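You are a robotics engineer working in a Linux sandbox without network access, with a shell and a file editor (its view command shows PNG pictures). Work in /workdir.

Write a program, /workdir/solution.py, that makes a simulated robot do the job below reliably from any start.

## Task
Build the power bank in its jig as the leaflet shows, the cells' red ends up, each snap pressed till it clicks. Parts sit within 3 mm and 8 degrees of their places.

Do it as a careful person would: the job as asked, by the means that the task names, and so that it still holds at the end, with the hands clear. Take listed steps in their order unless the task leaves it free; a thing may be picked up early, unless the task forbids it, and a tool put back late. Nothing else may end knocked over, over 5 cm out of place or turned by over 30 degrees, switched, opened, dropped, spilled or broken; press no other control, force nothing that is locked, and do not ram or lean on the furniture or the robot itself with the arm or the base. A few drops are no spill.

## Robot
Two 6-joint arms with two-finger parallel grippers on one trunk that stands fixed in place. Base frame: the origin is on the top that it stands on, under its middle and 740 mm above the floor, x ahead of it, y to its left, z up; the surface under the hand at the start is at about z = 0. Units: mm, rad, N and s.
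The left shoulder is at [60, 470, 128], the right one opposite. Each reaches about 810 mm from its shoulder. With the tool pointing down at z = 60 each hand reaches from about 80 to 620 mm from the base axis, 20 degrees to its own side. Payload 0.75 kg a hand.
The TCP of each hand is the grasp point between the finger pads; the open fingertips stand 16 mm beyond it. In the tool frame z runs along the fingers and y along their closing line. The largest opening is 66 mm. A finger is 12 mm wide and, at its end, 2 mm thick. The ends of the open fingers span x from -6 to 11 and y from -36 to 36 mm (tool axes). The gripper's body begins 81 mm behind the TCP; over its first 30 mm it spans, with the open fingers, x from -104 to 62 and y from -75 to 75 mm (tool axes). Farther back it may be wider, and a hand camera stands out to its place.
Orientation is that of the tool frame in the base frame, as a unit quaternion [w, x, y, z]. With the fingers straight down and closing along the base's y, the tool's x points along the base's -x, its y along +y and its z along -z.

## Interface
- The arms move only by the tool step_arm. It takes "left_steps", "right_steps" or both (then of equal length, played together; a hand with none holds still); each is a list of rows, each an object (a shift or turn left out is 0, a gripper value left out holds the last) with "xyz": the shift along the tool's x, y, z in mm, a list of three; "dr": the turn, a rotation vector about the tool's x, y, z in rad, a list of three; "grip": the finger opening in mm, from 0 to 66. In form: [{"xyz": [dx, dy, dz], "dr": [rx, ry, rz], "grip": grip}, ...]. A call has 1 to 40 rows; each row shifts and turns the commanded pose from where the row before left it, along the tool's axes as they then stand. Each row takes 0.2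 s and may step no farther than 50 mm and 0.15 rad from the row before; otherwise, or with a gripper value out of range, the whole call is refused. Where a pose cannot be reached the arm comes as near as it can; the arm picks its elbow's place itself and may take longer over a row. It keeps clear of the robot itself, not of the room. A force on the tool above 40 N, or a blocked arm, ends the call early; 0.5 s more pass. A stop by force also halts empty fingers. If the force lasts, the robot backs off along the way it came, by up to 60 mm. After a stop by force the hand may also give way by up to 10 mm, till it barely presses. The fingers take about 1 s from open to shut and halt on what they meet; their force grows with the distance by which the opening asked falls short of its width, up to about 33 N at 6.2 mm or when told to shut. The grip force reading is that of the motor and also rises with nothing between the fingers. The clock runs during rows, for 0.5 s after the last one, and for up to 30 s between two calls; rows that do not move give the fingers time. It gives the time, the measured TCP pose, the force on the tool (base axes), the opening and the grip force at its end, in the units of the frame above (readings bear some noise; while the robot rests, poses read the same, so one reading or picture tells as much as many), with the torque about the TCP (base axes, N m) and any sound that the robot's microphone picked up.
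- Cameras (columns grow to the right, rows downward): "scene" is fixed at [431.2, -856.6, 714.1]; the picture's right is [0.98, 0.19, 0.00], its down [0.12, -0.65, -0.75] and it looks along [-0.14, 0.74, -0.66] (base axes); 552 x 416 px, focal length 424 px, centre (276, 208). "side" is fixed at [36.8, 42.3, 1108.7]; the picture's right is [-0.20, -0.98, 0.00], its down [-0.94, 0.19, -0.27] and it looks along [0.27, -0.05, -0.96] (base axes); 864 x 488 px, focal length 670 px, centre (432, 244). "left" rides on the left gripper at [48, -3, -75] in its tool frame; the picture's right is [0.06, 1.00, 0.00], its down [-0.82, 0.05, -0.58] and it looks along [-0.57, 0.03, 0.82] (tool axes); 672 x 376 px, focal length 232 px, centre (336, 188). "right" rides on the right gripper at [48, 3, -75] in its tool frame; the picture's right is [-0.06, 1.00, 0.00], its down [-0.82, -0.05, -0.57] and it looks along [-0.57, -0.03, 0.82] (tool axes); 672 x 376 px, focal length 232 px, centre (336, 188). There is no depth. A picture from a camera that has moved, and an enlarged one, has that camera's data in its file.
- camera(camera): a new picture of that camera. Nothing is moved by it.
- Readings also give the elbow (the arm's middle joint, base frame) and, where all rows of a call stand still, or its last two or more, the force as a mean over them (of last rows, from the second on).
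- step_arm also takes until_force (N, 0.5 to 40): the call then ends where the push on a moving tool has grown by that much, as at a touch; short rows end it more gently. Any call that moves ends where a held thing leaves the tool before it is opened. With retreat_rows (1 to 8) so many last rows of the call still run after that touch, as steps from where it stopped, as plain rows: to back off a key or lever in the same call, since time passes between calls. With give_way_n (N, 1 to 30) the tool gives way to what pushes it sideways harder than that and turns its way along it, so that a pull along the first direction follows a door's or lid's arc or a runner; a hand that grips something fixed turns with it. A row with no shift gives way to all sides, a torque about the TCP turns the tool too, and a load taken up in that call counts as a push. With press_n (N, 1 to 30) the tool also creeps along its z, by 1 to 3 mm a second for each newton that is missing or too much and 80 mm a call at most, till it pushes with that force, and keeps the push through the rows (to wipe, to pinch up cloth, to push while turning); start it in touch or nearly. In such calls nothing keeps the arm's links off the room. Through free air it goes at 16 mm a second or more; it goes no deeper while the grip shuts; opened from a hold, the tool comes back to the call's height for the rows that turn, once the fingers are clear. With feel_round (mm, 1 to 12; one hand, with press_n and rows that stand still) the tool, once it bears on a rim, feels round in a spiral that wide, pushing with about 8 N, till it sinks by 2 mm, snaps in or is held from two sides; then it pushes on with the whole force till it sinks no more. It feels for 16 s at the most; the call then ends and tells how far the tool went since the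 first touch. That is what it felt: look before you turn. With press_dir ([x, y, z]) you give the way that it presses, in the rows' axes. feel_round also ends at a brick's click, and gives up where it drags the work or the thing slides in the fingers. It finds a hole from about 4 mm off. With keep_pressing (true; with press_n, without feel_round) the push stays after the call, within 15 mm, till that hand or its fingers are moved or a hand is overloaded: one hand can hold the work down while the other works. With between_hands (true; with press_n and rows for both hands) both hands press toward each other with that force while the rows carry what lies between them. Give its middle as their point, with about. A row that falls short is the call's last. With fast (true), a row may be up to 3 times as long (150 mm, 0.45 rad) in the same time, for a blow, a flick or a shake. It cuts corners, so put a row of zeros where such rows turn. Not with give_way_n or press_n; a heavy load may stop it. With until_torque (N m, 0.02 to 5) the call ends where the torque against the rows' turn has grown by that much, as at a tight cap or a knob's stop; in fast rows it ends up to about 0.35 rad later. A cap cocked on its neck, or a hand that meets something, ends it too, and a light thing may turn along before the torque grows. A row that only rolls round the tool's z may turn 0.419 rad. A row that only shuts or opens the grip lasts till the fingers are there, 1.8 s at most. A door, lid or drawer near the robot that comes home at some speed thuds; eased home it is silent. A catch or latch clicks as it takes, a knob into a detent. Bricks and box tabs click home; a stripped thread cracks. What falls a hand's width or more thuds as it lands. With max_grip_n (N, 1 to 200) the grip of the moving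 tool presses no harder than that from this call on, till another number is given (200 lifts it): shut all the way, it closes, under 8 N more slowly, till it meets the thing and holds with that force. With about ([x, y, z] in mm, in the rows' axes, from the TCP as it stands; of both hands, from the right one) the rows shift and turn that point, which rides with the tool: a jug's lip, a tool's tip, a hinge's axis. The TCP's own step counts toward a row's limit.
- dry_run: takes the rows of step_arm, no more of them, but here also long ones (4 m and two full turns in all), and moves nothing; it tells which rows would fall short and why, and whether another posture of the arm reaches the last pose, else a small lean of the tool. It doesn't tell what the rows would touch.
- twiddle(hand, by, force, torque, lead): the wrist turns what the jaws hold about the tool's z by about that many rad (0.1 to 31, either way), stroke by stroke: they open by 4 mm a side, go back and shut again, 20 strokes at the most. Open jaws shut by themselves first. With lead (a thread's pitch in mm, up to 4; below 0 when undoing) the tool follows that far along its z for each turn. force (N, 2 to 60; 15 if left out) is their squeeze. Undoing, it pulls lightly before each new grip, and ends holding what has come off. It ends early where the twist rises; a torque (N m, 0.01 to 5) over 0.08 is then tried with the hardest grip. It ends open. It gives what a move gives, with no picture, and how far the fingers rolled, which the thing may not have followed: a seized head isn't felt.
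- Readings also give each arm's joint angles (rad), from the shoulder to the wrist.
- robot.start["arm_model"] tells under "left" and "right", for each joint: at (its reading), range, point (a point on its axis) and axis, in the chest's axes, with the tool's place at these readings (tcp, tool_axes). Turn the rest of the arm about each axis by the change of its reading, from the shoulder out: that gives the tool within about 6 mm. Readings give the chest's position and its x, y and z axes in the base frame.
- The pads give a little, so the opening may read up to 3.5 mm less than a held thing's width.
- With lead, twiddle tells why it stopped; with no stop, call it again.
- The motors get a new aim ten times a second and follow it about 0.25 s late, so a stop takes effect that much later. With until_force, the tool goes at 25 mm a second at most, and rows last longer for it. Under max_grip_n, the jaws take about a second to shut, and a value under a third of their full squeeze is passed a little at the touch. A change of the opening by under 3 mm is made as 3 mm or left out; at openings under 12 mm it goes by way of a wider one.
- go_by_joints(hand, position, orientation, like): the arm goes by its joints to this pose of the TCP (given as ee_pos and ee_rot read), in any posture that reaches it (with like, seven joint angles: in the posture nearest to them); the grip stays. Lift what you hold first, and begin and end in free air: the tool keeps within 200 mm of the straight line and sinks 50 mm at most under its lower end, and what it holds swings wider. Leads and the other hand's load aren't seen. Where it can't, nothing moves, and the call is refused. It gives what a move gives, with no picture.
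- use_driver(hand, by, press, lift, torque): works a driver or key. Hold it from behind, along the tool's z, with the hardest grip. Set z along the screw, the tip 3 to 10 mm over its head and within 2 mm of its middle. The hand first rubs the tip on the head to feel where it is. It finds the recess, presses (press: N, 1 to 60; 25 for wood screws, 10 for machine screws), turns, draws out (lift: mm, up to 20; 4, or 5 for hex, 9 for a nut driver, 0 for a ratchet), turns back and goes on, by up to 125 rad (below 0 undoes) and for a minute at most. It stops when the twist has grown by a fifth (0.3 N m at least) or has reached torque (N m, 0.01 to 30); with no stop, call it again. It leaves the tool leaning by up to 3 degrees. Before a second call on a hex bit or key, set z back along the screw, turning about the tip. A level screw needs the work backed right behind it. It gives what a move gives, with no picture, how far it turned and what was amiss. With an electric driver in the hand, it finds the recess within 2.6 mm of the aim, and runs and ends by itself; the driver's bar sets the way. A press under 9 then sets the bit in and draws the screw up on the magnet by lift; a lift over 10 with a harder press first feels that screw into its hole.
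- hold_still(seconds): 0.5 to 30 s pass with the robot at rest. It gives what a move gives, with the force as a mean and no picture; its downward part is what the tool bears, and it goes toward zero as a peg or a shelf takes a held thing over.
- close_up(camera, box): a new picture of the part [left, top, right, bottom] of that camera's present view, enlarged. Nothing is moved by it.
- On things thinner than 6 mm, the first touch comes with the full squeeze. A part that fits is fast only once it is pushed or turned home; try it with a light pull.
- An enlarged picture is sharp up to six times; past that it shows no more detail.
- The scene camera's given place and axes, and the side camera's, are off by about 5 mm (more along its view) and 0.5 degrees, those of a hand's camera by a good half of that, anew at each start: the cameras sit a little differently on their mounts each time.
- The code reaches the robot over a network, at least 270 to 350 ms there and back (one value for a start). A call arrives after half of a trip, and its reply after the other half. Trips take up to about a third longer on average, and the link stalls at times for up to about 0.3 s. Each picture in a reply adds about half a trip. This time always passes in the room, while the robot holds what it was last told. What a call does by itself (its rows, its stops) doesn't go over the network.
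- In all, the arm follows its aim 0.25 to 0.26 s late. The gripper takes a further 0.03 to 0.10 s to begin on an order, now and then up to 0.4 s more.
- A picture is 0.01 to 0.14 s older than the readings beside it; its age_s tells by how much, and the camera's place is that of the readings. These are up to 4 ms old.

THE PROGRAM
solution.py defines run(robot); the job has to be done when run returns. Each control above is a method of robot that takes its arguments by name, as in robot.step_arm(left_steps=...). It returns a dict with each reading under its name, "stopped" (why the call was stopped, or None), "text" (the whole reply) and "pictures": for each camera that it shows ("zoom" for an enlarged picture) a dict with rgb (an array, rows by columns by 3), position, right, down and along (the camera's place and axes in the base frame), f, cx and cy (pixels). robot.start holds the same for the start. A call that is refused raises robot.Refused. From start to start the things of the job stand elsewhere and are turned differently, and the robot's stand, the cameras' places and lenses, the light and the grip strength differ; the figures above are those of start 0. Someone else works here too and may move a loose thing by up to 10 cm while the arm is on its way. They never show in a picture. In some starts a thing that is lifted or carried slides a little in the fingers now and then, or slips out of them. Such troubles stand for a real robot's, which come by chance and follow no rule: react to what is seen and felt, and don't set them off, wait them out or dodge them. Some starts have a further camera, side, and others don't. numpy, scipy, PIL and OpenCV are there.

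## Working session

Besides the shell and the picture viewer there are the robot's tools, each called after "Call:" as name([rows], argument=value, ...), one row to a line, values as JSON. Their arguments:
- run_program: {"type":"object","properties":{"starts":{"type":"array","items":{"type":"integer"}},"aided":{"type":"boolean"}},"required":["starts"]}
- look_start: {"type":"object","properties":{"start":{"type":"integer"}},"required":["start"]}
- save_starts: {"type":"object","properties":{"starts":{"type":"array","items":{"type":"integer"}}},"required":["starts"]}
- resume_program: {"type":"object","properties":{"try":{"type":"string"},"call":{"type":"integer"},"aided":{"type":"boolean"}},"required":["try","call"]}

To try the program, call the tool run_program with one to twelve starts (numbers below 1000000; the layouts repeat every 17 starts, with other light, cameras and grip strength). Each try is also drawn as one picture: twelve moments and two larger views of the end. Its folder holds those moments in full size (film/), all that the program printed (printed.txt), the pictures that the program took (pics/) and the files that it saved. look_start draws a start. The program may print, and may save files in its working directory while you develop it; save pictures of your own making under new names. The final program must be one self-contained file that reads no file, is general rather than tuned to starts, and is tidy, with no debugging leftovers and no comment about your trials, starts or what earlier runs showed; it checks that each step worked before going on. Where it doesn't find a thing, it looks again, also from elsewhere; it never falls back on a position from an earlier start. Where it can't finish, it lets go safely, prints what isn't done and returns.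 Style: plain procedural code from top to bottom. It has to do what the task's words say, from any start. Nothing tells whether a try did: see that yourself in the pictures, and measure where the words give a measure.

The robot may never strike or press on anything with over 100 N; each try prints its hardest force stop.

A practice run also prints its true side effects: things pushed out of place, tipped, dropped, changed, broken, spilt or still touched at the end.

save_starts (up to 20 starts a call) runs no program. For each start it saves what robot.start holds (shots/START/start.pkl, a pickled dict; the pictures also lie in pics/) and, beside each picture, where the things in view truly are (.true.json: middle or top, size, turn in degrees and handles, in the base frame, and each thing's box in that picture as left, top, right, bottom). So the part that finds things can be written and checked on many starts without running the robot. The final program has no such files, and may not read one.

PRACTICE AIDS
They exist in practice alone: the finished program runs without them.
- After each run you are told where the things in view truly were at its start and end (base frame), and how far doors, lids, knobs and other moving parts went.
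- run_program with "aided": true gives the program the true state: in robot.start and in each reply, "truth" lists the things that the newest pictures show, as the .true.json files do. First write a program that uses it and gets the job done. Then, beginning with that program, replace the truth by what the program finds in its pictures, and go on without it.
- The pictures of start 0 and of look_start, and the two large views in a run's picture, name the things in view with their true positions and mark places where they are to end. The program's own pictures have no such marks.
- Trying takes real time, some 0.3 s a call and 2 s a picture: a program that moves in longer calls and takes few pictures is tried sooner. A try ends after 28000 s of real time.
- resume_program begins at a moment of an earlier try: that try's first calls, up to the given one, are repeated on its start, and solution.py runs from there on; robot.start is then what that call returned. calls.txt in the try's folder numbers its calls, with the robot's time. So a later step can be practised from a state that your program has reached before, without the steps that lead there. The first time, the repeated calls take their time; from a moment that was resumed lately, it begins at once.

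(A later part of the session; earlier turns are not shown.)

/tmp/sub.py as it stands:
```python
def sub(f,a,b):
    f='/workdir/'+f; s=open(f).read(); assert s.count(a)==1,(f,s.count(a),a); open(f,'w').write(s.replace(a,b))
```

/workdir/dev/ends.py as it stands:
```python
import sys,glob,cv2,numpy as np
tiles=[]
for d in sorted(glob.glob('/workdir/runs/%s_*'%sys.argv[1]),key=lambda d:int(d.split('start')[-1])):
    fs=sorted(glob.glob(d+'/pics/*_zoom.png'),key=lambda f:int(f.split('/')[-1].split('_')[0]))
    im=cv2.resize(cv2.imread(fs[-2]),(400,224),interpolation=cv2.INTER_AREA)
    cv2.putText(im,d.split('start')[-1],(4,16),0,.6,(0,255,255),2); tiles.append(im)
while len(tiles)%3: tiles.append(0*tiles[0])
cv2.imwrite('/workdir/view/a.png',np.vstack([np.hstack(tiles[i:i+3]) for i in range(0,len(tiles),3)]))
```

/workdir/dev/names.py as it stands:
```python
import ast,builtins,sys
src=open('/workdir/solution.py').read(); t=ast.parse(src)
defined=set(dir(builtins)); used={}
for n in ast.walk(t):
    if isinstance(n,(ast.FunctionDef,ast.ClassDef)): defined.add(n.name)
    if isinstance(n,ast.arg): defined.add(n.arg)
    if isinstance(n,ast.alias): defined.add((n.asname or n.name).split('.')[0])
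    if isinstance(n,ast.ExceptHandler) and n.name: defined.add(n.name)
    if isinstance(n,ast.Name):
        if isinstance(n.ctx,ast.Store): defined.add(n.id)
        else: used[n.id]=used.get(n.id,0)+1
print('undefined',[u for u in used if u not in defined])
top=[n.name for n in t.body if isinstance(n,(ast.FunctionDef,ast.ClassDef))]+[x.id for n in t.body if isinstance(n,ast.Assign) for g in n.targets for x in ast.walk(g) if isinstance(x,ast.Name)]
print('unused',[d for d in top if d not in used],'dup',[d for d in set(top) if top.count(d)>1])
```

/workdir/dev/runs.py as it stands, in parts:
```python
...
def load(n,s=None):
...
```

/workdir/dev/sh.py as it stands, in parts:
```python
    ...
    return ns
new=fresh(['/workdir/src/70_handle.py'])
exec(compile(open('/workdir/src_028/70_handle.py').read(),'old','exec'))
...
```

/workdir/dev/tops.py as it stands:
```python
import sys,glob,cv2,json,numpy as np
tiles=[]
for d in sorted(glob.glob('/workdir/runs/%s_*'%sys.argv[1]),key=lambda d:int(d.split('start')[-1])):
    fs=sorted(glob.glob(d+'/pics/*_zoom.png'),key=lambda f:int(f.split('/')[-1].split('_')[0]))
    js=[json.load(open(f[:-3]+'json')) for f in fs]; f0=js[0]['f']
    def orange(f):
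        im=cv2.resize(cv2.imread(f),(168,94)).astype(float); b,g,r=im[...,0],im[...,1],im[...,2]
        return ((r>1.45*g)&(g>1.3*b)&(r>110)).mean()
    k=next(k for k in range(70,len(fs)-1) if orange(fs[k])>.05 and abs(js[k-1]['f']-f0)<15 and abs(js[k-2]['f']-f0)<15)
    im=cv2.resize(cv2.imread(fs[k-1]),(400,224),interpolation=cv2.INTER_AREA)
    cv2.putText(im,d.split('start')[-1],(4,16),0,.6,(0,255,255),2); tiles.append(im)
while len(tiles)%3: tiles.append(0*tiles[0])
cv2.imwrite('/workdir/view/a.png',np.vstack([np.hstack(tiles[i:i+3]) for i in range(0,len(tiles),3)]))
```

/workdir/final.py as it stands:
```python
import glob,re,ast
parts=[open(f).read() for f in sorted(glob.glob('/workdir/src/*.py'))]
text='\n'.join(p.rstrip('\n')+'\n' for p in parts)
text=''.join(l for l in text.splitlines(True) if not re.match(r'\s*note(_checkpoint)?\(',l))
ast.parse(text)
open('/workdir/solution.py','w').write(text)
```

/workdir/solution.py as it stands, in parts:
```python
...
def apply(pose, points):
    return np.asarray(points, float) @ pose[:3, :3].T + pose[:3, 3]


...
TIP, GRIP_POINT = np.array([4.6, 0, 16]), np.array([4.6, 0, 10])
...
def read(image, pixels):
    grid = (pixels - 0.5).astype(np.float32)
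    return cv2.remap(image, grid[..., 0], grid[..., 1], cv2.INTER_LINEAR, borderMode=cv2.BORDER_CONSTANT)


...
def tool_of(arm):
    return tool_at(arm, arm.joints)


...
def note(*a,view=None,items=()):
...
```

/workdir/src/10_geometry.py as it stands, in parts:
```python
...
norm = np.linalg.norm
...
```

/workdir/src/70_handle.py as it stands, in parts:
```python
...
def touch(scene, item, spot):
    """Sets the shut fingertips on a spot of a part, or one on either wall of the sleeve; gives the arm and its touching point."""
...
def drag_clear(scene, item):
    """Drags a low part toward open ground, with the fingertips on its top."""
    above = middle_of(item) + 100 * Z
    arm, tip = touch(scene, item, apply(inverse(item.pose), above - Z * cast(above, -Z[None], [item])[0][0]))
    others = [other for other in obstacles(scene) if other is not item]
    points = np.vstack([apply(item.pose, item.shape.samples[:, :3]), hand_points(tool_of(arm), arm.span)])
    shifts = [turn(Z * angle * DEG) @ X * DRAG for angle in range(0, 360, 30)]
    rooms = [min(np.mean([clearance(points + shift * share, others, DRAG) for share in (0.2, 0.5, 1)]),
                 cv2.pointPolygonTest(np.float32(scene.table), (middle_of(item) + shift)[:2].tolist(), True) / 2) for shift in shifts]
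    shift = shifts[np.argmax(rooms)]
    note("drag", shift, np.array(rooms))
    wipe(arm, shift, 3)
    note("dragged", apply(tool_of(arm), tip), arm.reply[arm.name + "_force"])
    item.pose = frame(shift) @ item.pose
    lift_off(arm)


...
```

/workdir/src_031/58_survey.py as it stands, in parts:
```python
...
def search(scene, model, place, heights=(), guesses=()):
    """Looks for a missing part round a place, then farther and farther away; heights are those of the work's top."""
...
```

```bash
cd /workdir && export OPENBLAS_NUM_THREADS=1 && cat > dev/kb.py <<'EOF'
import sys,glob,re,math,pickle,numpy as np
from scipy.spatial.transform import Rotation as R
rows=[]
for d in sorted(sum([glob.glob('/workdir/runs/%s_*'%b) for b in sys.argv[1:]],[])):
    cur=None; got=None; held=None
    for l in open(d+'/notes.txt'):
        w=l.split()
        if len(w)>4 and w[1]=='plan': cur=w[3]; arm=w[4]
        if cur!='knob' or len(w)<2: continue
        v=lambda: np.array([float(x) for x in re.search(r'\[(.*?)\]',l).group(1).split()])
        if w[1]=='down' and not got: got=[int(w[0]),arm,v()]
        if w[1]=='seated' and got and len(got)==3: got.append(v())
    if not got or len(got)<4: continue
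    L=pickle.load(open(d+'/log.pkl','rb')); n,arm,miss,seen=got
    r=[x[2] for x in L[:n+1] if arm+'_ee_rot' in x[2]][-1]; T={t['name']:t for t in r.get('truth') or []}; del L
    q=r[arm+'_ee_rot']; M=R.from_quat(q[1:]+q[:1]).as_matrix(); ax=M[:2,0]/np.linalg.norm(M[:2,0]); ay=np.array([-ax[1],ax[0]])
    s=np.array([seen[1],-seen[0]]); e=np.array([np.nan]*2)
    if 'power knob' in T and 'top cap' in T:
        e=np.array(T['power knob']['centre'][:2])-np.array(T['top cap']['centre'][:2])-np.array([0,-36])
    lean=math.degrees(math.atan2(M[:2,2]@ax,-M[2,2]))
    rows.append([lean,miss[:2]@ax,miss[:2]@ay,s@ax,s@ay,e@ax,e@ay,miss[2]]); print(d.split('start')[1],arm[0],np.round(rows[-1],1).tolist(),end=' | ')
rows=np.array(rows); print('\nlean, miss xy, seen xy, true xy, z\nmean',np.nanmean(rows,0).round(2),'sd',np.nanstd(rows,0).round(2))
print('true-miss',np.nanmean(rows[:,5:7]-rows[:,1:3],0).round(2),np.nanstd(rows[:,5:7]-rows[:,1:3],0).round(2))
EOF
python3 dev/kb.py 028 030 031
```

```text
100 r [-23.7, -0.0, -0.7, -0.5, 0.4, nan, nan, 0.6] | 101 r [-22.8, -0.2, -0.0, -0.0, 0.2, nan, nan, -0.0] | 102 r [1.1, -0.3, 0.1, 1.5, 0.1, nan, nan, 0.9] | 91 r [1.9, 0.1, 0.1, 0.6, 0.6, nan, nan, -0.7] | 92 r [-0.3, 0.1, -0.1, 0.9, -0.1, nan, nan, 1.3] | 93 r [-0.5, -0.3, 0.1, 1.3, -0.1, nan, nan, 0.7] | 94 r [-11.9, 0.0, -0.1, 0.2, 0.4, nan, nan, 2.1] | 95 r [-1.4, -0.6, 0.7, 1.3, 0.3, nan, nan, 2.1] | 96 r [0.3, 0.2, 0.3, 1.4, -0.3, nan, nan, 2.0] | 97 r [1.4, -0.9, -0.2, 0.9, -0.4, nan, nan, 0.3] | 98 r [0.6, 0.2, 0.4, 0.8, 0.2, nan, nan, 0.9] | 99 r [1.0, -0.4, 0.1, 1.2, 1.0, nan, nan, 1.5] | 115 r [0.9, -0.1, 0.4, 0.8, 0.4, nan, nan, 0.2] | 116 r [1.1, 0.3, -0.1, 1.0, 0.4, nan, nan, -0.0] | 118 r [-23.1, 0.3, 0.3, 0.3, -0.0, nan, nan, 1.5] | 119 r [1.0, -0.3, -0.5, 0.7,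 0.1, nan, nan, 0.1] | 120 r [-0.4, 0.2, 0.3, 0.4, 0.6, nan, nan, 0.4] | 121 r [-14.3, 0.2, 0.1, 0.2, 0.4, nan, nan, 1.4] | 122 r [0.8, 0.6, -0.2, 1.0, -0.8, nan, nan, 0.8] | 123 r [-22.7, -0.6, 0.6, 1.4, 0.2, nan, nan, 0.7] | 124 r [-2.2, -0.1, 0.0, 0.9, -0.2, nan, nan, 0.0] | 125 r [1.1, 0.1, -0.0, 0.3, 0.1, 1.4, -0.4, -0.1] | 126 r [0.0, -0.1, 0.5, 1.3, -0.5, nan, nan, 1.7] | 117 r [-23.3, -0.8, 0.2, 0.2, 0.3, nan, nan, 0.9] | 127 r [-1.3, -0.2, 0.4, 1.0, 0.3, nan, nan, -0.2] | 128 r [-12.3, -0.0, -0.1, 0.8, 0.5, nan, nan, 0.7] | 129 r [-2.3, -0.6, -0.6, 0.4, 0.5, nan, nan, 0.7] | 130 r [-0.3, -0.2, 0.4, 1.3, 0.3, nan, nan, 1.2] | 131 r [1.4, 0.2, -0.0, 0.9, -0.3, nan, nan, 1.3] | 132 r [0.6, 0.6, 0.6, 0.8, 0.4, nan, nan, 0.1] | 133 r [1.0, 0.2, -0.3, 1.1, -0.2, nan, nan, 1.7] | 134 r [-23.2, -0.1, -0.1, 1.9, 0.3, nan, nan, 1.3] | 136 r [0.4, -0.2, -0.0, 0.8, 0.1, nan, nan, 0.4] | 137 r [-0.3, 0.0, 0.1, 1.2, 0.2, nan, nan, 1.2] | 
lean, miss xy, seen xy, true xy, z
mean [-5.05 -0.08  0.08  0.84  0.15  1.37 -0.36  0.81] sd [9.18 0.35 0.32 0.5  0.35 0.   0.   0.7 ]
true-miss [ 1.23 -0.33] [0. 0.]
```

```bash
cd /workdir && export OPENBLAS_NUM_THREADS=1 && cat > dev/kb2.py <<'EOF'
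import sys,glob,re,math,pickle,numpy as np
from scipy.spatial.transform import Rotation as R
F=[];S=[];B=[];H=[]
for d in sorted(sum([glob.glob('/workdir/runs/%s_*'%b) for b in sys.argv[1:]],[])):
    cur=None; seen=[]; held=[]
    for l in open(d+'/notes.txt'):
        w=l.split()
        if len(w)>4 and w[1]=='plan': cur=w[3]; arm=w[4]
        if cur!='knob' or len(w)<2: continue
        v=lambda: np.array([float(x) for x in re.search(r'\[(.*?)\]',l).group(1).split()])
        if w[1]=='seated': seen.append((int(w[0]),v()))
        if w[1]=='held': held.append(v()[:3])
    if not seen: continue
    L=pickle.load(open(d+'/log.pkl','rb')); o=[]
    for n,s in seen:
        r=[x[2] for x in L[:n+1] if arm+'_ee_rot' in x[2]][-1]
        q=r[arm+'_ee_rot']; M=R.from_quat(q[1:]+q[:1]).as_matrix(); ax=M[:2,0]/np.linalg.norm(M[:2,0]); ay=np.array([-ax[1],ax[0]])
        p=np.array([s[1],-s[0]]); o.append([p@ax,p@ay,s[2]])
    del L
    F.append(o[-1]); S+=o[:1]*(len(o)>1); H.append(np.sum(held,0))
for n,a in (('snapped',F),('before press',S),('held drift',H)): print(n,len(a),np.mean(a,0).round(2),np.std(a,0).round(2))
EOF
python3 dev/kb2.py 028 030 031; grep -h -A4 '"power knob"' shots/*/*scene.true.json shots/*/pics/*scene.true.json start0/pics/*.true.json 2>/dev/null | head -0; python3 - <<'EOF'
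import glob,json
for f in glob.glob('/workdir/shots/**/*.true.json',recursive=True)[:40]:
    t=json.load(open(f)); t=t if isinstance(t,list) else list(t.values())[0]
    k=[x for x in t if isinstance(x,dict) and 'knob' in x.get('name','')]
    if k: print(k[0]); break
EOF
```

```text
snapped 34 [0.5  0.16 0.54] [0.46 0.15 0.87]
before press 31 [0.83 0.15 2.18] [0.51 0.37 1.12]
held drift 34 [ 0.23 -0.11 -0.85] [0.47 0.06 0.5 ]Traceback (most recent call last):
  File "<stdin>", line 4, in <module>
TypeError: 'float' object is not iterable
```

```bash
cd /workdir && export OPENBLAS_NUM_THREADS=1 && cat > /tmp/e.py <<'EOF'
exec(open('/workdir/dev/sub.py').read())
f='src/70_handle.py'
sub(f,"    arm, tip = touch(scene, item, apply(inverse","    arm, _ = touch(scene, item, apply(inverse")
sub(f,'note("dragged", apply(tool_of(arm), tip)','note("dragged", apply(tool_of(arm), TIP)')
EOF
python3 /tmp/e.py; python3 final.py; python3 dev/names.py; grep -c "note" solution.py; grep -n "open(\|pickle\|truth\|import " solution.py; awk 'length>134' solution.py | wc -l; python3 -c "import ast;ast.parse(open('solution.py').read())" && cp solution.py solution_036.py; diff solution_029.py solution.py | grep -c '^[<>]'; grep -n "^def drag_clear" -A15 solution.py
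```

```text
undefined []
unused ['run'] dup ['TRAY']
0
7:import itertools
8:import math
10:import cv2
11:import numpy as np
12:from scipy.optimize import least_squares
13:from scipy.spatial import ConvexHull
14:from scipy.spatial.transform import Rotation
0
171
1946:def drag_clear(scene, item):
1947-    """Drags a low part toward open ground, with the fingertips on its top."""
1948-    above = middle_of(item) + 100 * Z
1949-    arm, _ = touch(scene, item, apply(inverse(item.pose), above - Z * cast(above, -Z[None], [item])[0][0]))
1950-    others = [other for other in obstacles(scene) if other is not item]
1951-    points = np.vstack([apply(item.pose, item.shape.samples[:, :3]), hand_points(tool_of(arm), arm.span)])
1952-    shifts = [turn(Z * angle * DEG) @ X * DRAG for angle in range(0, 360, 30)]
1953-    rooms = [min(np.mean([clearance(points + shift * share, others, DRAG) for share in (0.2, 0.5, 1)]),
1954-                 cv2.pointPolygonTest(np.float32(scene.table), (middle_of(item) + shift)[:2].tolist(), True) / 2) for shift in shifts]
1955-    shift = shifts[np.argmax(rooms)]
1956-    wipe(arm, shift, 3)
1957-    item.pose = frame(shift) @ item.pose
1958-    lift_off(arm)
1959-
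1960-
1961-def snap_heard(scene):
```

Call:
run_program(starts=[138,139,140,141,142,143,144,145,146,147,148,149])

```text
start 138: the program ran to its end; ended at 1853 s after 1015 calls; force stops 0; side effects: none; picture: runs/036_start138/film.png
truly, at the start (base frame, mm): round cell middle [244.0, 45.0, 33.0], turned -40.0 degrees; round cell middle [407.0, 110.0, 33.0], turned 161.0 degrees; round cell middle [189.0, 157.0, 33.0], turned 120.0 degrees; round cell middle [230.0, -46.0, 9.0], turned 91.0 degrees; round cell middle [423.0, 40.0, 33.0], turned -30.0 degrees; round cell middle [391.0, -55.0, 33.0], turned 5.0 degrees; round cell middle [512.0, 22.0, 33.0], turned 2.0 degrees; round cell middle [396.0, 239.0, 33.0], turned -127.0 degrees; lower cell spacer middle [483.0, -62.0, 13.0], turned -164.0 degrees; upper cell spacer middle [385.0, 413.0, 11.0], turned 125.0 degrees; contact plate middle [287.0, -161.0, 14.0], turned -58.0 degrees; charging circuit middle [255.0, -331.0, 14.0], turned -38.0 degrees; charge display middle [207.0, -174.0, 18.0], turned -58.0 degrees; blue sleeve middle [546.0, -259.0, 28.0], turned -65.0 degrees; top cap middle [350.0, -263.0, 14.0], turned -58.0 degrees; power knob middle [257.0, -254.0, 16.0], turned -58.0 degrees
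truly, at the end (base frame, mm): round cell middle [304.0, -33.0, 42.0], turned -33.0 degrees; round cell middle [304.0, 10.0, 42.0], turned 123.0 degrees; round cell middle [326.0, 31.0, 42.0], turned -147.0 degrees; round cell middle [325.0, -33.0, 42.0], turned 78.0 degrees; round cell middle [325.0, 10.0, 42.0], turned -21.0 degrees; round cell middle [304.0, -11.0, 42.0], turned 43.0 degrees; round cell middle [325.0, -11.0, 42.0], turned 0.0 degrees; round cell middle [304.0, 32.0, 42.0], turned -148.0 degrees; lower cell spacer middle [315.0, 0.0, 23.0], turned -90.0 degrees; upper cell spacer middle [314.0, -1.0, 74.0], turned 90.0 degrees; contact plate middle [315.0, -1.0, 80.0], turned -90.0 degrees; charging circuit middle [315.0, -1.0, 89.0], turned -89.0 degrees; blue sleeve middle [315.0, -1.0, 58.0], turned -90.0 degrees; top cap middle [315.0, -1.0, 102.0], turned -90.0 degrees; power knob middle [314.0, -37.0, 112.0], turned -46.0 degrees; cell stand middle [305.0, 235.0, 9.0], turned -90.0 degrees
The power bank is built.

start 139: the program ran to its end; ended at 1195 s after 663 calls; force stops 0; side effects: none; picture: runs/036_start139/film.png
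truly, at the start (base frame, mm): round cell middle [74.0, -43.0, 33.0], turned -25.0 degrees; round cell middle [285.0, 246.0, 33.0], turned -76.0 degrees; round cell middle [343.0, 215.0, 33.0], turned 156.0 degrees; round cell middle [410.0, 284.0, 33.0], turned -147.0 degrees; round cell middle [342.0, 146.0, 33.0], turned -58.0 degrees; round cell middle [75.0, 280.0, 33.0], turned -18.0 degrees; round cell middle [86.0, 150.0, 33.0], turned 118.0 degrees; round cell middle [107.0, -123.0, 33.0], turned 145.0 degrees; lower cell spacer middle [325.0, -37.0, 13.0], turned 105.0 degrees; upper cell spacer middle [300.0, 371.0, 11.0], turned 117.0 degrees; contact plate middle [266.0, -216.0, 14.0], turned -90.0 degrees; charging circuit middle [125.0, -200.0, 8.0], turned 29.0 degrees; charge display middle [192.0, -184.0, 18.0], turned -90.0 degrees; torch emitter middle [192.0, -234.0, 18.0], turned -90.0 degrees; blue sleeve middle [413.0, -410.0, 28.0], turned 31.0 degrees; top cap middle [361.0, -160.0, 8.0], turned -101.0 degrees
truly, at the end (base frame, mm): round cell middle [205.0, -17.0, 42.0], turned 37.0 degrees; round cell middle [205.0, -81.0, 42.0], turned -123.0 degrees; round cell middle [226.0, -59.0, 42.0], turned 141.0 degrees; round cell middle [226.0, -17.0, 42.0], turned -143.0 degrees; round cell middle [226.0, -38.0, 42.0], turned -50.0 degrees; round cell middle [205.0, -60.0, 42.0], turned -17.0 degrees; round cell middle [227.0, -81.0, 42.0], turned 138.0 degrees; lower cell spacer middle [216.0, -49.0, 23.0], turned 90.0 degrees; upper cell spacer middle [216.0, -49.0, 74.0], turned 90.0 degrees; contact plate middle [216.0, -49.0, 80.0], turned -90.0 degrees; charging circuit middle [216.0, -49.0, 89.0], turned -90.0 degrees; charge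 display middle [223.0, -61.0, 89.0], turned -91.0 degrees; blue sleeve middle [215.0, -49.0, 58.0], turned 90.0 degrees; top cap middle [215.0, -49.0, 102.0], turned -90.0 degrees; power knob middle [215.0, -85.0, 112.0], turned -89.0 degrees; electronics board middle [230.0, -275.0, 6.0], turned -90.0 degrees
The power bank is built.

start 140: the program ran to its end; ended at 1266 s after 675 calls; force stops 0; side effects: none; picture: runs/036_start140/film.png
truly, at the start (base frame, mm): round cell middle [533.0, 247.0, 33.0], turned 94.0 degrees; round cell middle [536.0, 142.0, 33.0], turned 83.0 degrees; round cell middle [515.0, 49.0, 33.0], turned 69.0 degrees; round cell middle [227.0, 65.0, 33.0], turned -158.0 degrees; round cell middle [397.0, 401.0, 33.0], turned 155.0 degrees; round cell middle [469.0, 46.0, 33.0], turned -148.0 degrees; round cell middle [198.0, 415.0, 33.0], turned -167.0 degrees; round cell middle [168.0, 118.0, 33.0], turned -162.0 degrees; lower cell spacer middle [487.0, -46.0, 13.0], turned 72.0 degrees; upper cell spacer middle [456.0, 299.0, 11.0], turned -5.0 degrees; contact plate middle [352.0, -144.0, 14.0], turned -86.0 degrees; charging circuit middle [401.0, 53.0, 8.0], turned 100.0 degrees; charge display middle [275.0, -118.0, 18.0], turned -86.0 degrees; torch emitter middle [279.0, -167.0, 18.0], turned -86.0 degrees; blue sleeve middle [503.0, -224.0, 28.0], turned 6.0 degrees; top cap middle [188.0, -254.0, 8.0], turned -109.0 degrees
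truly, at the end (base frame, mm): round cell middle [304.0, 18.0, 42.0], turned 34.0 degrees; round cell middle [326.0, 60.0, 42.0], turned 61.0 degrees; round cell middle [304.0, 82.0, 42.0], turned -152.0 degrees; round cell middle [304.0, 39.0, 42.0], turned 75.0 degrees; round cell middle [325.0, 39.0, 42.0], turned -174.0 degrees; round cell middle [326.0, 82.0, 42.0], turned -131.0 degrees; round cell middle [304.0, 60.0, 42.0], turned -174.0 degrees; lower cell spacer middle [315.0, 50.0, 23.0], turned 90.0 degrees; upper cell spacer middle [315.0, 50.0, 74.0], turned -90.0 degrees; contact plate middle [315.0, 50.0, 80.0], turned -91.0 degrees; charging circuit middle [315.0, 50.0, 89.0], turned -91.0 degrees; charge display middle [322.0, 37.0, 89.0], turned -90.0 degrees; torch emitter middle [303.0, 31.0, 89.0], turned -90.0 degrees; blue sleeve middle [314.0, 49.0, 58.0], turned -90.0 degrees; top cap middle [314.0, 49.0, 102.0], turned -90.0 degrees; power knob middle [314.0, 13.0, 112.0], turned -107.0 degrees
The power bank is built.

start 141: the program ran to its end; ended at 1152 s after 655 calls; force stops 0; side effects: none; picture: runs/036_start141/film.png
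truly, at the start (base frame, mm): round cell middle [131.0, 100.0, 33.0], turned 77.0 degrees; round cell middle [478.0, 208.0, 33.0], turned -104.0 degrees; round cell middle [355.0, 58.0, 33.0], turned -66.0 degrees; round cell middle [131.0, 237.0, 33.0], turned 117.0 degrees; round cell middle [487.0, 19.0, 33.0], turned -18.0 degrees; round cell middle [159.0, -65.0, 33.0], turned -160.0 degrees; round cell middle [199.0, 8.0, 33.0], turned 142.0 degrees; round cell middle [417.0, -1.0, 33.0], turned 174.0 degrees; lower cell spacer middle [457.0, 98.0, 13.0], turned 93.0 degrees; upper cell spacer middle [394.0, 342.0, 11.0], turned 102.0 degrees; contact plate middle [284.0, -223.0, 14.0], turned -116.0 degrees; charging circuit middle [115.0, -270.0, 8.0], turned -129.0 degrees; charge display middle [231.0, -163.0, 18.0], turned -116.0 degrees; torch emitter middle [209.0, -208.0, 18.0], turned -116.0 degrees; blue sleeve middle [442.0, -359.0, 28.0], turned 136.0 degrees; top cap middle [449.0, -126.0, 8.0], turned 34.0 degrees
truly, at the end (base frame, mm): round cell middle [305.0, -61.0, 42.0], turned 89.0 degrees; round cell middle [326.0, -39.0, 42.0], turned -122.0 degrees; round cell middle [326.0, -61.0, 42.0], turned -85.0 degrees; round cell middle [326.0, -17.0, 42.0], turned 162.0 degrees; round cell middle [326.0, -82.0, 42.0], turned -27.0 degrees; round cell middle [305.0, -39.0, 42.0], turned -146.0 degrees; round cell middle [304.0, -18.0, 42.0], turned 130.0 degrees; round cell middle [305.0, -82.0, 42.0], turned -149.0 degrees; lower cell spacer middle [315.0, -50.0, 23.0], turned 90.0 degrees; upper cell spacer middle [315.0, -50.0, 74.0], turned 90.0 degrees; contact plate middle [316.0, -51.0, 80.0], turned -90.0 degrees; charging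 circuit middle [316.0, -51.0, 89.0], turned -89.0 degrees; charge display middle [323.0, -64.0, 89.0], turned -90.0 degrees; torch emitter middle [304.0, -70.0, 89.0], turned -119.0 degrees; blue sleeve middle [315.0, -50.0, 58.0], turned -90.0 degrees; top cap middle [315.0, -50.0, 102.0], turned -90.0 degrees
The power bank is built.

start 142: the program ran to its end; ended at 1225 s after 702 calls; force stops 0; side effects: none; picture: runs/036_start142/film.png
truly, at the start (base frame, mm): round cell middle [192.0, 27.0, 33.0], turned -38.0 degrees; round cell middle [391.0, -55.0, 33.0], turned 104.0 degrees; round cell middle [227.0, 151.0, 33.0], turned 27.0 degrees; round cell middle [123.0, 10.0, 33.0], turned 61.0 degrees; round cell middle [391.0, 72.0, 33.0], turned 80.0 degrees; round cell middle [223.0, -57.0, 33.0], turned 105.0 degrees; round cell middle [476.0, -56.0, 33.0], turned -179.0 degrees; round cell middle [231.0, -124.0, 33.0], turned -88.0 degrees; lower cell spacer middle [464.0, 61.0, 13.0], turned -78.0 degrees; upper cell spacer middle [498.0, 279.0, 11.0], turned -97.0 degrees; contact plate middle [274.0, -247.0, 14.0], turned -81.0 degrees; charging circuit middle [289.0, -379.0, 20.0], turned 124.0 degrees; charge display middle [196.0, -226.0, 18.0], turned -81.0 degrees; torch emitter middle [203.0, -276.0, 18.0], turned -81.0 degrees; blue sleeve middle [464.0, -347.0, 28.0], turned -110.0 degrees; top cap middle [430.0, -195.0, 8.0], turned -117.0 degrees
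truly, at the end (base frame, mm): round cell middle [305.0, -40.0, 42.0], turned -28.0 degrees; round cell middle [325.0, -19.0, 42.0], turned 71.0 degrees; round cell middle [326.0, -83.0, 42.0], turned 34.0 degrees; round cell middle [305.0, -83.0, 42.0], turned 63.0 degrees; round cell middle [325.0, -62.0, 42.0], turned 52.0 degrees; round cell middle [305.0, -61.0, 42.0], turned 124.0 degrees; round cell middle [325.0, -41.0, 42.0], turned -142.0 degrees; round cell middle [305.0, -19.0, 42.0], turned -101.0 degrees; lower cell spacer middle [315.0, -51.0, 23.0], turned -90.0 degrees; upper cell spacer middle [315.0, -51.0, 74.0], turned -90.0 degrees; contact plate middle [316.0, -51.0, 80.0], turned -90.0 degrees; charging circuit middle [316.0, -51.0, 89.0], turned -89.0 degrees; charge display middle [323.0, -64.0, 89.0], turned -89.0 degrees; torch emitter middle [304.0, -70.0, 89.0], turned -30.0 degrees; blue sleeve middle [315.0, -51.0, 58.0], turned 90.0 degrees; top cap middle [315.0, -51.0, 102.0], turned -90.0 degrees
The power bank is built.

start 143: the program ran to its end; ended at 1254 s after 713 calls; force stops 0; side effects: none; picture: runs/036_start143/film.png
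truly, at the start (base frame, mm): round cell middle [127.0, -28.0, 33.0], turned -121.0 degrees; round cell middle [384.0, 223.0, 33.0], turned 32.0 degrees; round cell middle [344.0, 114.0, 33.0], turned -28.0 degrees; round cell middle [319.0, -1.0, 33.0], turned 102.0 degrees; round cell middle [133.0, 52.0, 33.0], turned -170.0 degrees; round cell middle [362.0, -51.0, 33.0], turned -128.0 degrees; round cell middle [314.0, 206.0, 33.0], turned -79.0 degrees; round cell middle [403.0, -15.0, 33.0], turned -174.0 degrees; lower cell spacer middle [80.0, 163.0, 13.0], turned -9.0 degrees; upper cell spacer middle [19.0, 317.0, 11.0], turned 92.0 degrees; contact plate middle [266.0, -216.0, 14.0], turned -90.0 degrees; charging circuit middle [373.0, -193.0, 8.0], turned -44.0 degrees; charge display middle [192.0, -184.0, 18.0], turned -90.0 degrees; torch emitter middle [192.0, -234.0, 18.0], turned -90.0 degrees; blue sleeve middle [429.0, -421.0, 28.0], turned -141.0 degrees; top cap middle [65.0, -302.0, 8.0], turned -34.0 degrees
truly, at the end (base frame, mm): round cell middle [205.0, -17.0, 42.0], turned -115.0 degrees; round cell middle [227.0, -38.0, 42.0], turned -37.0 degrees; round cell middle [226.0, -81.0, 42.0], turned -38.0 degrees; round cell middle [205.0, -81.0, 42.0], turned 136.0 degrees; round cell middle [205.0, -38.0, 42.0], turned -169.0 degrees; round cell middle [205.0, -60.0, 42.0], turned -92.0 degrees; round cell middle [226.0, -17.0, 42.0], turned -65.0 degrees; round cell middle [227.0, -60.0, 42.0], turned 169.0 degrees; lower cell spacer middle [216.0, -49.0, 23.0], turned -90.0 degrees; upper cell spacer middle [216.0, -49.0, 74.0], turned -90.0 degrees; contact plate middle [216.0, -49.0, 80.0], turned -90.0 degrees; charging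 circuit middle [216.0, -49.0, 89.0], turned -89.0 degrees; charge display middle [223.0, -62.0, 89.0], turned -89.0 degrees; torch emitter middle [204.0, -68.0, 89.0], turned 27.0 degrees; blue sleeve middle [216.0, -49.0, 58.0], turned 90.0 degrees; top cap middle [216.0, -49.0, 102.0], turned -90.0 degrees
The power bank is built.

start 144: the program ran to its end; ended at 1324 s after 720 calls; force stops 0; side effects: none; picture: runs/036_start144/film.png
truly, at the start (base frame, mm): round cell middle [63.0, 92.0, 33.0], turned 79.0 degrees; round cell middle [157.0, -70.0, 33.0], turned 67.0 degrees; round cell middle [92.0, -24.0, 33.0], turned -12.0 degrees; round cell middle [367.0, -88.0, 33.0], turned -42.0 degrees; round cell middle [466.0, 108.0, 33.0], turned 28.0 degrees; round cell middle [387.0, 7.0, 33.0], turned -155.0 degrees; round cell middle [108.0, 238.0, 33.0], turned 170.0 degrees; round cell middle [399.0, 185.0, 33.0], turned 124.0 degrees; lower cell spacer middle [488.0, 324.0, 13.0], turned -18.0 degrees; upper cell spacer middle [392.0, 242.0, 11.0], turned 176.0 degrees; contact plate middle [299.0, -227.0, 14.0], turned -91.0 degrees; charging circuit middle [139.0, -193.0, 8.0], turned 48.0 degrees; charge display middle [225.0, -195.0, 18.0], turned -91.0 degrees; torch emitter middle [225.0, -245.0, 18.0], turned -91.0 degrees; blue sleeve middle [421.0, -204.0, 28.0], turned -151.0 degrees; top cap middle [387.0, -487.0, 8.0], turned 63.0 degrees
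truly, at the end (base frame, mm): round cell middle [255.0, -81.0, 42.0], turned 36.0 degrees; round cell middle [255.0, -38.0, 42.0], turned 87.0 degrees; round cell middle [254.0, -17.0, 42.0], turned -60.0 degrees; round cell middle [255.0, -60.0, 42.0], turned 1.0 degrees; round cell middle [276.0, -81.0, 42.0], turned 8.0 degrees; round cell middle [276.0, -18.0, 42.0], turned 165.0 degrees; round cell middle [276.0, -39.0, 42.0], turned 163.0 degrees; round cell middle [276.0, -60.0, 42.0], turned 101.0 degrees; lower cell spacer middle [265.0, -49.0, 23.0], turned -90.0 degrees; upper cell spacer middle [265.0, -49.0, 74.0], turned 90.0 degrees; contact plate middle [266.0, -49.0, 80.0], turned -90.0 degrees; charging circuit middle [266.0, -49.0, 89.0], turned -89.0 degrees; charge display middle [273.0, -62.0, 89.0], turned -89.0 degrees; torch emitter middle [254.0, -68.0, 89.0], turned -119.0 degrees; blue sleeve middle [265.0, -50.0, 58.0], turned -90.0 degrees; top cap middle [265.0, -50.0, 102.0], turned -90.0 degrees
The power bank is built.

start 145: the program ran to its end; ended at 1352 s after 766 calls; force stops 0; side effects: none; picture: runs/036_start145/film.png
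truly, at the start (base frame, mm): round cell middle [149.0, 272.0, 33.0], turned -28.0 degrees; round cell middle [384.0, 64.0, 33.0], turned 59.0 degrees; round cell middle [297.0, 108.0, 9.0], turned 178.0 degrees; round cell middle [418.0, 166.0, 33.0], turned 156.0 degrees; round cell middle [280.0, 411.0, 33.0], turned -13.0 degrees; round cell middle [158.0, 137.0, 33.0], turned -64.0 degrees; round cell middle [360.0, 142.0, 33.0], turned 61.0 degrees; round cell middle [126.0, -25.0, 33.0], turned 138.0 degrees; lower cell spacer middle [450.0, -7.0, 13.0], turned 86.0 degrees; upper cell spacer middle [408.0, 256.0, 11.0], turned 128.0 degrees; contact plate middle [316.0, -166.0, 14.0], turned -90.0 degrees; charging circuit middle [407.0, -132.0, 8.0], turned -44.0 degrees; charge display middle [242.0, -134.0, 18.0], turned -90.0 degrees; torch emitter middle [242.0, -184.0, 18.0], turned -90.0 degrees; blue sleeve middle [435.0, -404.0, 28.0], turned -144.0 degrees; top cap middle [173.0, -311.0, 11.0], turned 146.0 degrees
truly, at the end (base frame, mm): round cell middle [254.0, 10.0, 42.0], turned -53.0 degrees; round cell middle [275.0, -12.0, 42.0], turned 40.0 degrees; round cell middle [276.0, -33.0, 42.0], turned -52.0 degrees; round cell middle [275.0, 31.0, 42.0], turned -139.0 degrees; round cell middle [254.0, 31.0, 42.0], turned -60.0 degrees; round cell middle [255.0, -33.0, 42.0], turned -78.0 degrees; round cell middle [275.0, 10.0, 42.0], turned 52.0 degrees; round cell middle [255.0, -11.0, 42.0], turned 146.0 degrees; lower cell spacer middle [265.0, -1.0, 23.0], turned 90.0 degrees; upper cell spacer middle [265.0, -1.0, 74.0], turned 91.0 degrees; contact plate middle [266.0, -1.0, 80.0], turned -89.0 degrees; charging circuit middle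 [266.0, -1.0, 89.0], turned -88.0 degrees; charge display middle [273.0, -14.0, 89.0], turned -89.0 degrees; torch emitter middle [254.0, -21.0, 89.0], turned -121.0 degrees; blue sleeve middle [265.0, -1.0, 58.0], turned -90.0 degrees; top cap middle [264.0, -1.0, 102.0], turned -90.0 degrees
The power bank is built.

start 146: the program ran to its end; ended at 1487 s after 811 calls; force stops 0; side effects: none; picture: runs/036_start146/film.png
truly, at the start (base frame, mm): round cell middle [406.0, 207.0, 33.0], turned -15.0 degrees; round cell middle [472.0, -110.0, 33.0], turned 77.0 degrees; round cell middle [401.0, 386.0, 33.0], turned -58.0 degrees; round cell middle [396.0, 320.0, 33.0], turned -88.0 degrees; round cell middle [282.0, 71.0, 33.0], turned 102.0 degrees; round cell middle [397.0, 108.0, 33.0], turned -31.0 degrees; round cell middle [406.0, 40.0, 33.0], turned -85.0 degrees; round cell middle [213.0, 4.0, 33.0], turned 31.0 degrees; lower cell spacer middle [495.0, 16.0, 13.0], turned 33.0 degrees; upper cell spacer middle [508.0, 252.0, 11.0], turned -72.0 degrees; contact plate middle [375.0, -260.0, 14.0], turned -91.0 degrees; charging circuit middle [226.0, -161.0, 8.0], turned 123.0 degrees; charge display middle [301.0, -228.0, 18.0], turned -91.0 degrees; torch emitter middle [301.0, -278.0, 18.0], turned -91.0 degrees; blue sleeve middle [495.0, -244.0, 28.0], turned -5.0 degrees; top cap middle [88.0, -246.0, 8.0], turned -122.0 degrees
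truly, at the end (base frame, mm): round cell middle [325.0, -18.0, 42.0], turned -35.0 degrees; round cell middle [304.0, -39.0, 42.0], turned 124.0 degrees; round cell middle [326.0, -82.0, 42.0], turned 34.0 degrees; round cell middle [325.0, -40.0, 42.0], turned -126.0 degrees; round cell middle [304.0, -60.0, 42.0], turned 110.0 degrees; round cell middle [325.0, -61.0, 42.0], turned -40.0 degrees; round cell middle [304.0, -82.0, 42.0], turned -46.0 degrees; round cell middle [304.0, -18.0, 42.0], turned 11.0 degrees; lower cell spacer middle [315.0, -50.0, 23.0], turned 90.0 degrees; upper cell spacer middle [315.0, -50.0, 74.0], turned -90.0 degrees; contact plate middle [315.0, -49.0, 80.0], turned -90.0 degrees; charge display middle [322.0, -62.0, 89.0], turned -91.0 degrees; torch emitter middle [303.0, -68.0, 89.0], turned 17.0 degrees; blue sleeve middle [314.0, -50.0, 58.0], turned -90.0 degrees; top cap middle [314.0, -50.0, 102.0], turned -90.0 degrees; power knob middle [314.0, -86.0, 112.0], turned -29.0 degrees
The power bank is built.

start 147: the program ran to its end; ended at 1331 s after 708 calls; force stops 0; side effects: none; picture: runs/036_start147/film.png
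truly, at the start (base frame, mm): round cell middle [471.0, 179.0, 33.0], turned -72.0 degrees; round cell middle [498.0, 291.0, 33.0], turned 148.0 degrees; round cell middle [372.0, 59.0, 33.0], turned -104.0 degrees; round cell middle [420.0, 7.0, 33.0], turned -123.0 degrees; round cell middle [468.0, -118.0, 33.0], turned -168.0 degrees; round cell middle [409.0, -106.0, 33.0], turned 21.0 degrees; round cell middle [384.0, 158.0, 33.0], turned -40.0 degrees; round cell middle [169.0, -148.0, 33.0], turned -28.0 degrees; lower cell spacer middle [140.0, 208.0, 13.0], turned -12.0 degrees; upper cell spacer middle [438.0, 380.0, 11.0], turned 98.0 degrees; contact plate middle [366.0, -216.0, 14.0], turned -90.0 degrees; charging circuit middle [204.0, -373.0, 8.0], turned -66.0 degrees; charge display middle [292.0, -184.0, 18.0], turned -90.0 degrees; torch emitter middle [292.0, -234.0, 18.0], turned -90.0 degrees; blue sleeve middle [509.0, -312.0, 28.0], turned -13.0 degrees; top cap middle [320.0, -477.0, 8.0], turned 40.0 degrees
truly, at the end (base frame, mm): round cell middle [326.0, -82.0, 42.0], turned -105.0 degrees; round cell middle [325.0, -39.0, 42.0], turned 124.0 degrees; round cell middle [325.0, -61.0, 42.0], turned -126.0 degrees; round cell middle [304.0, -82.0, 42.0], turned -90.0 degrees; round cell middle [304.0, -60.0, 42.0], turned -123.0 degrees; round cell middle [304.0, -39.0, 42.0], turned 61.0 degrees; round cell middle [325.0, -17.0, 42.0], turned -31.0 degrees; round cell middle [304.0, -17.0, 42.0], turned -44.0 degrees; lower cell spacer middle [315.0, -50.0, 23.0], turned -90.0 degrees; upper cell spacer middle [315.0, -50.0, 74.0], turned 90.0 degrees; contact plate middle [314.0, -49.0, 80.0], turned -90.0 degrees; charging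 circuit middle [314.0, -49.0, 89.0], turned -90.0 degrees; charge display middle [321.0, -62.0, 89.0], turned -90.0 degrees; torch emitter middle [302.0, -68.0, 89.0], turned -30.0 degrees; blue sleeve middle [315.0, -50.0, 58.0], turned -90.0 degrees; top cap middle [314.0, -50.0, 102.0], turned -90.0 degrees
The power bank is built.

start 148: the program ran to its end; ended at 1274 s after 683 calls; force stops 0; side effects: none; picture: runs/036_start148/film.png
truly, at the start (base frame, mm): round cell middle [190.0, 362.0, 33.0], turned -103.0 degrees; round cell middle [191.0, 143.0, 33.0], turned 18.0 degrees; round cell middle [178.0, -142.0, 33.0], turned 51.0 degrees; round cell middle [213.0, -72.0, 33.0], turned 121.0 degrees; round cell middle [482.0, -25.0, 33.0], turned -127.0 degrees; round cell middle [215.0, 104.0, 33.0], turned -155.0 degrees; round cell middle [403.0, -39.0, 33.0], turned 29.0 degrees; round cell middle [419.0, -115.0, 33.0], turned -126.0 degrees; lower cell spacer middle [401.0, 372.0, 13.0], turned 54.0 degrees; upper cell spacer middle [437.0, 146.0, 11.0], turned 160.0 degrees; contact plate middle [366.0, -216.0, 14.0], turned -90.0 degrees; charging circuit middle [197.0, -323.0, 8.0], turned -17.0 degrees; charge display middle [292.0, -184.0, 18.0], turned -90.0 degrees; torch emitter middle [292.0, -234.0, 18.0], turned -90.0 degrees; blue sleeve middle [328.0, -479.0, 28.0], turned -153.0 degrees; top cap middle [478.0, -331.0, 8.0], turned -13.0 degrees
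truly, at the end (base frame, mm): round cell middle [325.0, -83.0, 42.0], turned 79.0 degrees; round cell middle [325.0, -40.0, 42.0], turned 20.0 degrees; round cell middle [304.0, -18.0, 42.0], turned 48.0 degrees; round cell middle [304.0, -39.0, 42.0], turned 146.0 degrees; round cell middle [325.0, -61.0, 42.0], turned -123.0 degrees; round cell middle [325.0, -18.0, 42.0], turned 148.0 degrees; round cell middle [304.0, -82.0, 42.0], turned 80.0 degrees; round cell middle [303.0, -61.0, 42.0], turned -87.0 degrees; lower cell spacer middle [315.0, -50.0, 23.0], turned -90.0 degrees; upper cell spacer middle [314.0, -50.0, 74.0], turned 90.0 degrees; contact plate middle [314.0, -51.0, 80.0], turned -90.0 degrees; charging circuit middle [314.0, -51.0, 89.0], turned -90.0 degrees; charge display middle [321.0, -63.0, 89.0], turned -90.0 degrees; torch emitter middle [302.0, -70.0, 89.0], turned -32.0 degrees; blue sleeve middle [315.0, -50.0, 58.0], turned -90.0 degrees; top cap middle [315.0, -50.0, 102.0], turned -90.0 degrees
The power bank is built.

start 149: the program ran to its end; ended at 1261 s after 688 calls; force stops 0; side effects: none; picture: runs/036_start149/film.png
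truly, at the start (base frame, mm): round cell middle [527.0, 254.0, 33.0], turned -50.0 degrees; round cell middle [87.0, 168.0, 33.0], turned -136.0 degrees; round cell middle [409.0, -148.0, 33.0], turned -146.0 degrees; round cell middle [187.0, -78.0, 33.0], turned -95.0 degrees; round cell middle [436.0, 155.0, 33.0], turned -96.0 degrees; round cell middle [269.0, -213.0, 12.0], turned -154.0 degrees; round cell middle [340.0, 56.0, 33.0], turned -173.0 degrees; round cell middle [175.0, -11.0, 33.0], turned -165.0 degrees; lower cell spacer middle [386.0, -20.0, 13.0], turned 95.0 degrees; upper cell spacer middle [346.0, 285.0, 11.0], turned -2.0 degrees; contact plate middle [314.0, -286.0, 14.0], turned -87.0 degrees; charging circuit middle [361.0, -218.0, 10.0], turned -4.0 degrees; charge display middle [239.0, -258.0, 18.0], turned -87.0 degrees; torch emitter middle [242.0, -308.0, 18.0], turned -87.0 degrees; blue sleeve middle [496.0, -481.0, 28.0], turned -13.0 degrees; top cap middle [112.0, -197.0, 8.0], turned -89.0 degrees
truly, at the end (base frame, mm): round cell middle [276.0, -110.0, 42.0], turned -106.0 degrees; round cell middle [276.0, -67.0, 42.0], turned -132.0 degrees; round cell middle [255.0, -110.0, 42.0], turned -87.0 degrees; round cell middle [255.0, -67.0, 42.0], turned -102.0 degrees; round cell middle [277.0, -89.0, 42.0], turned -132.0 degrees; round cell middle [254.0, -132.0, 42.0], turned -152.0 degrees; round cell middle [254.0, -88.0, 42.0], turned -146.0 degrees; lower cell spacer middle [266.0, -99.0, 23.0], turned 90.0 degrees; upper cell spacer middle [265.0, -99.0, 74.0], turned -91.0 degrees; contact plate middle [266.0, -98.0, 80.0], turned -90.0 degrees; charging circuit middle [266.0, -98.0, 89.0], turned -90.0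 degrees; blue sleeve middle [266.0, -100.0, 58.0], turned -90.0 degrees; top cap middle [266.0, -100.0, 102.0], turned -90.0 degrees; power knob middle [266.0, -136.0, 112.0], turned -41.0 degrees; electronics board middle [282.0, -347.0, 6.0], turned -87.0 degrees; cell stand middle [255.0, 135.0, 9.0], turned -90.0 degrees
The power bank is built.
```

```bash
cd /workdir && cmp solution.py solution_036.py && echo same && export OPENBLAS_NUM_THREADS=1 && python3 dev/ends.py 036 && cp view/a.png view/ends036.png && python3 dev/tops.py 036 && cp view/a.png view/tops036.png; wc solution.py
```

```text
same
  2209  14801 110882 solution.py
```

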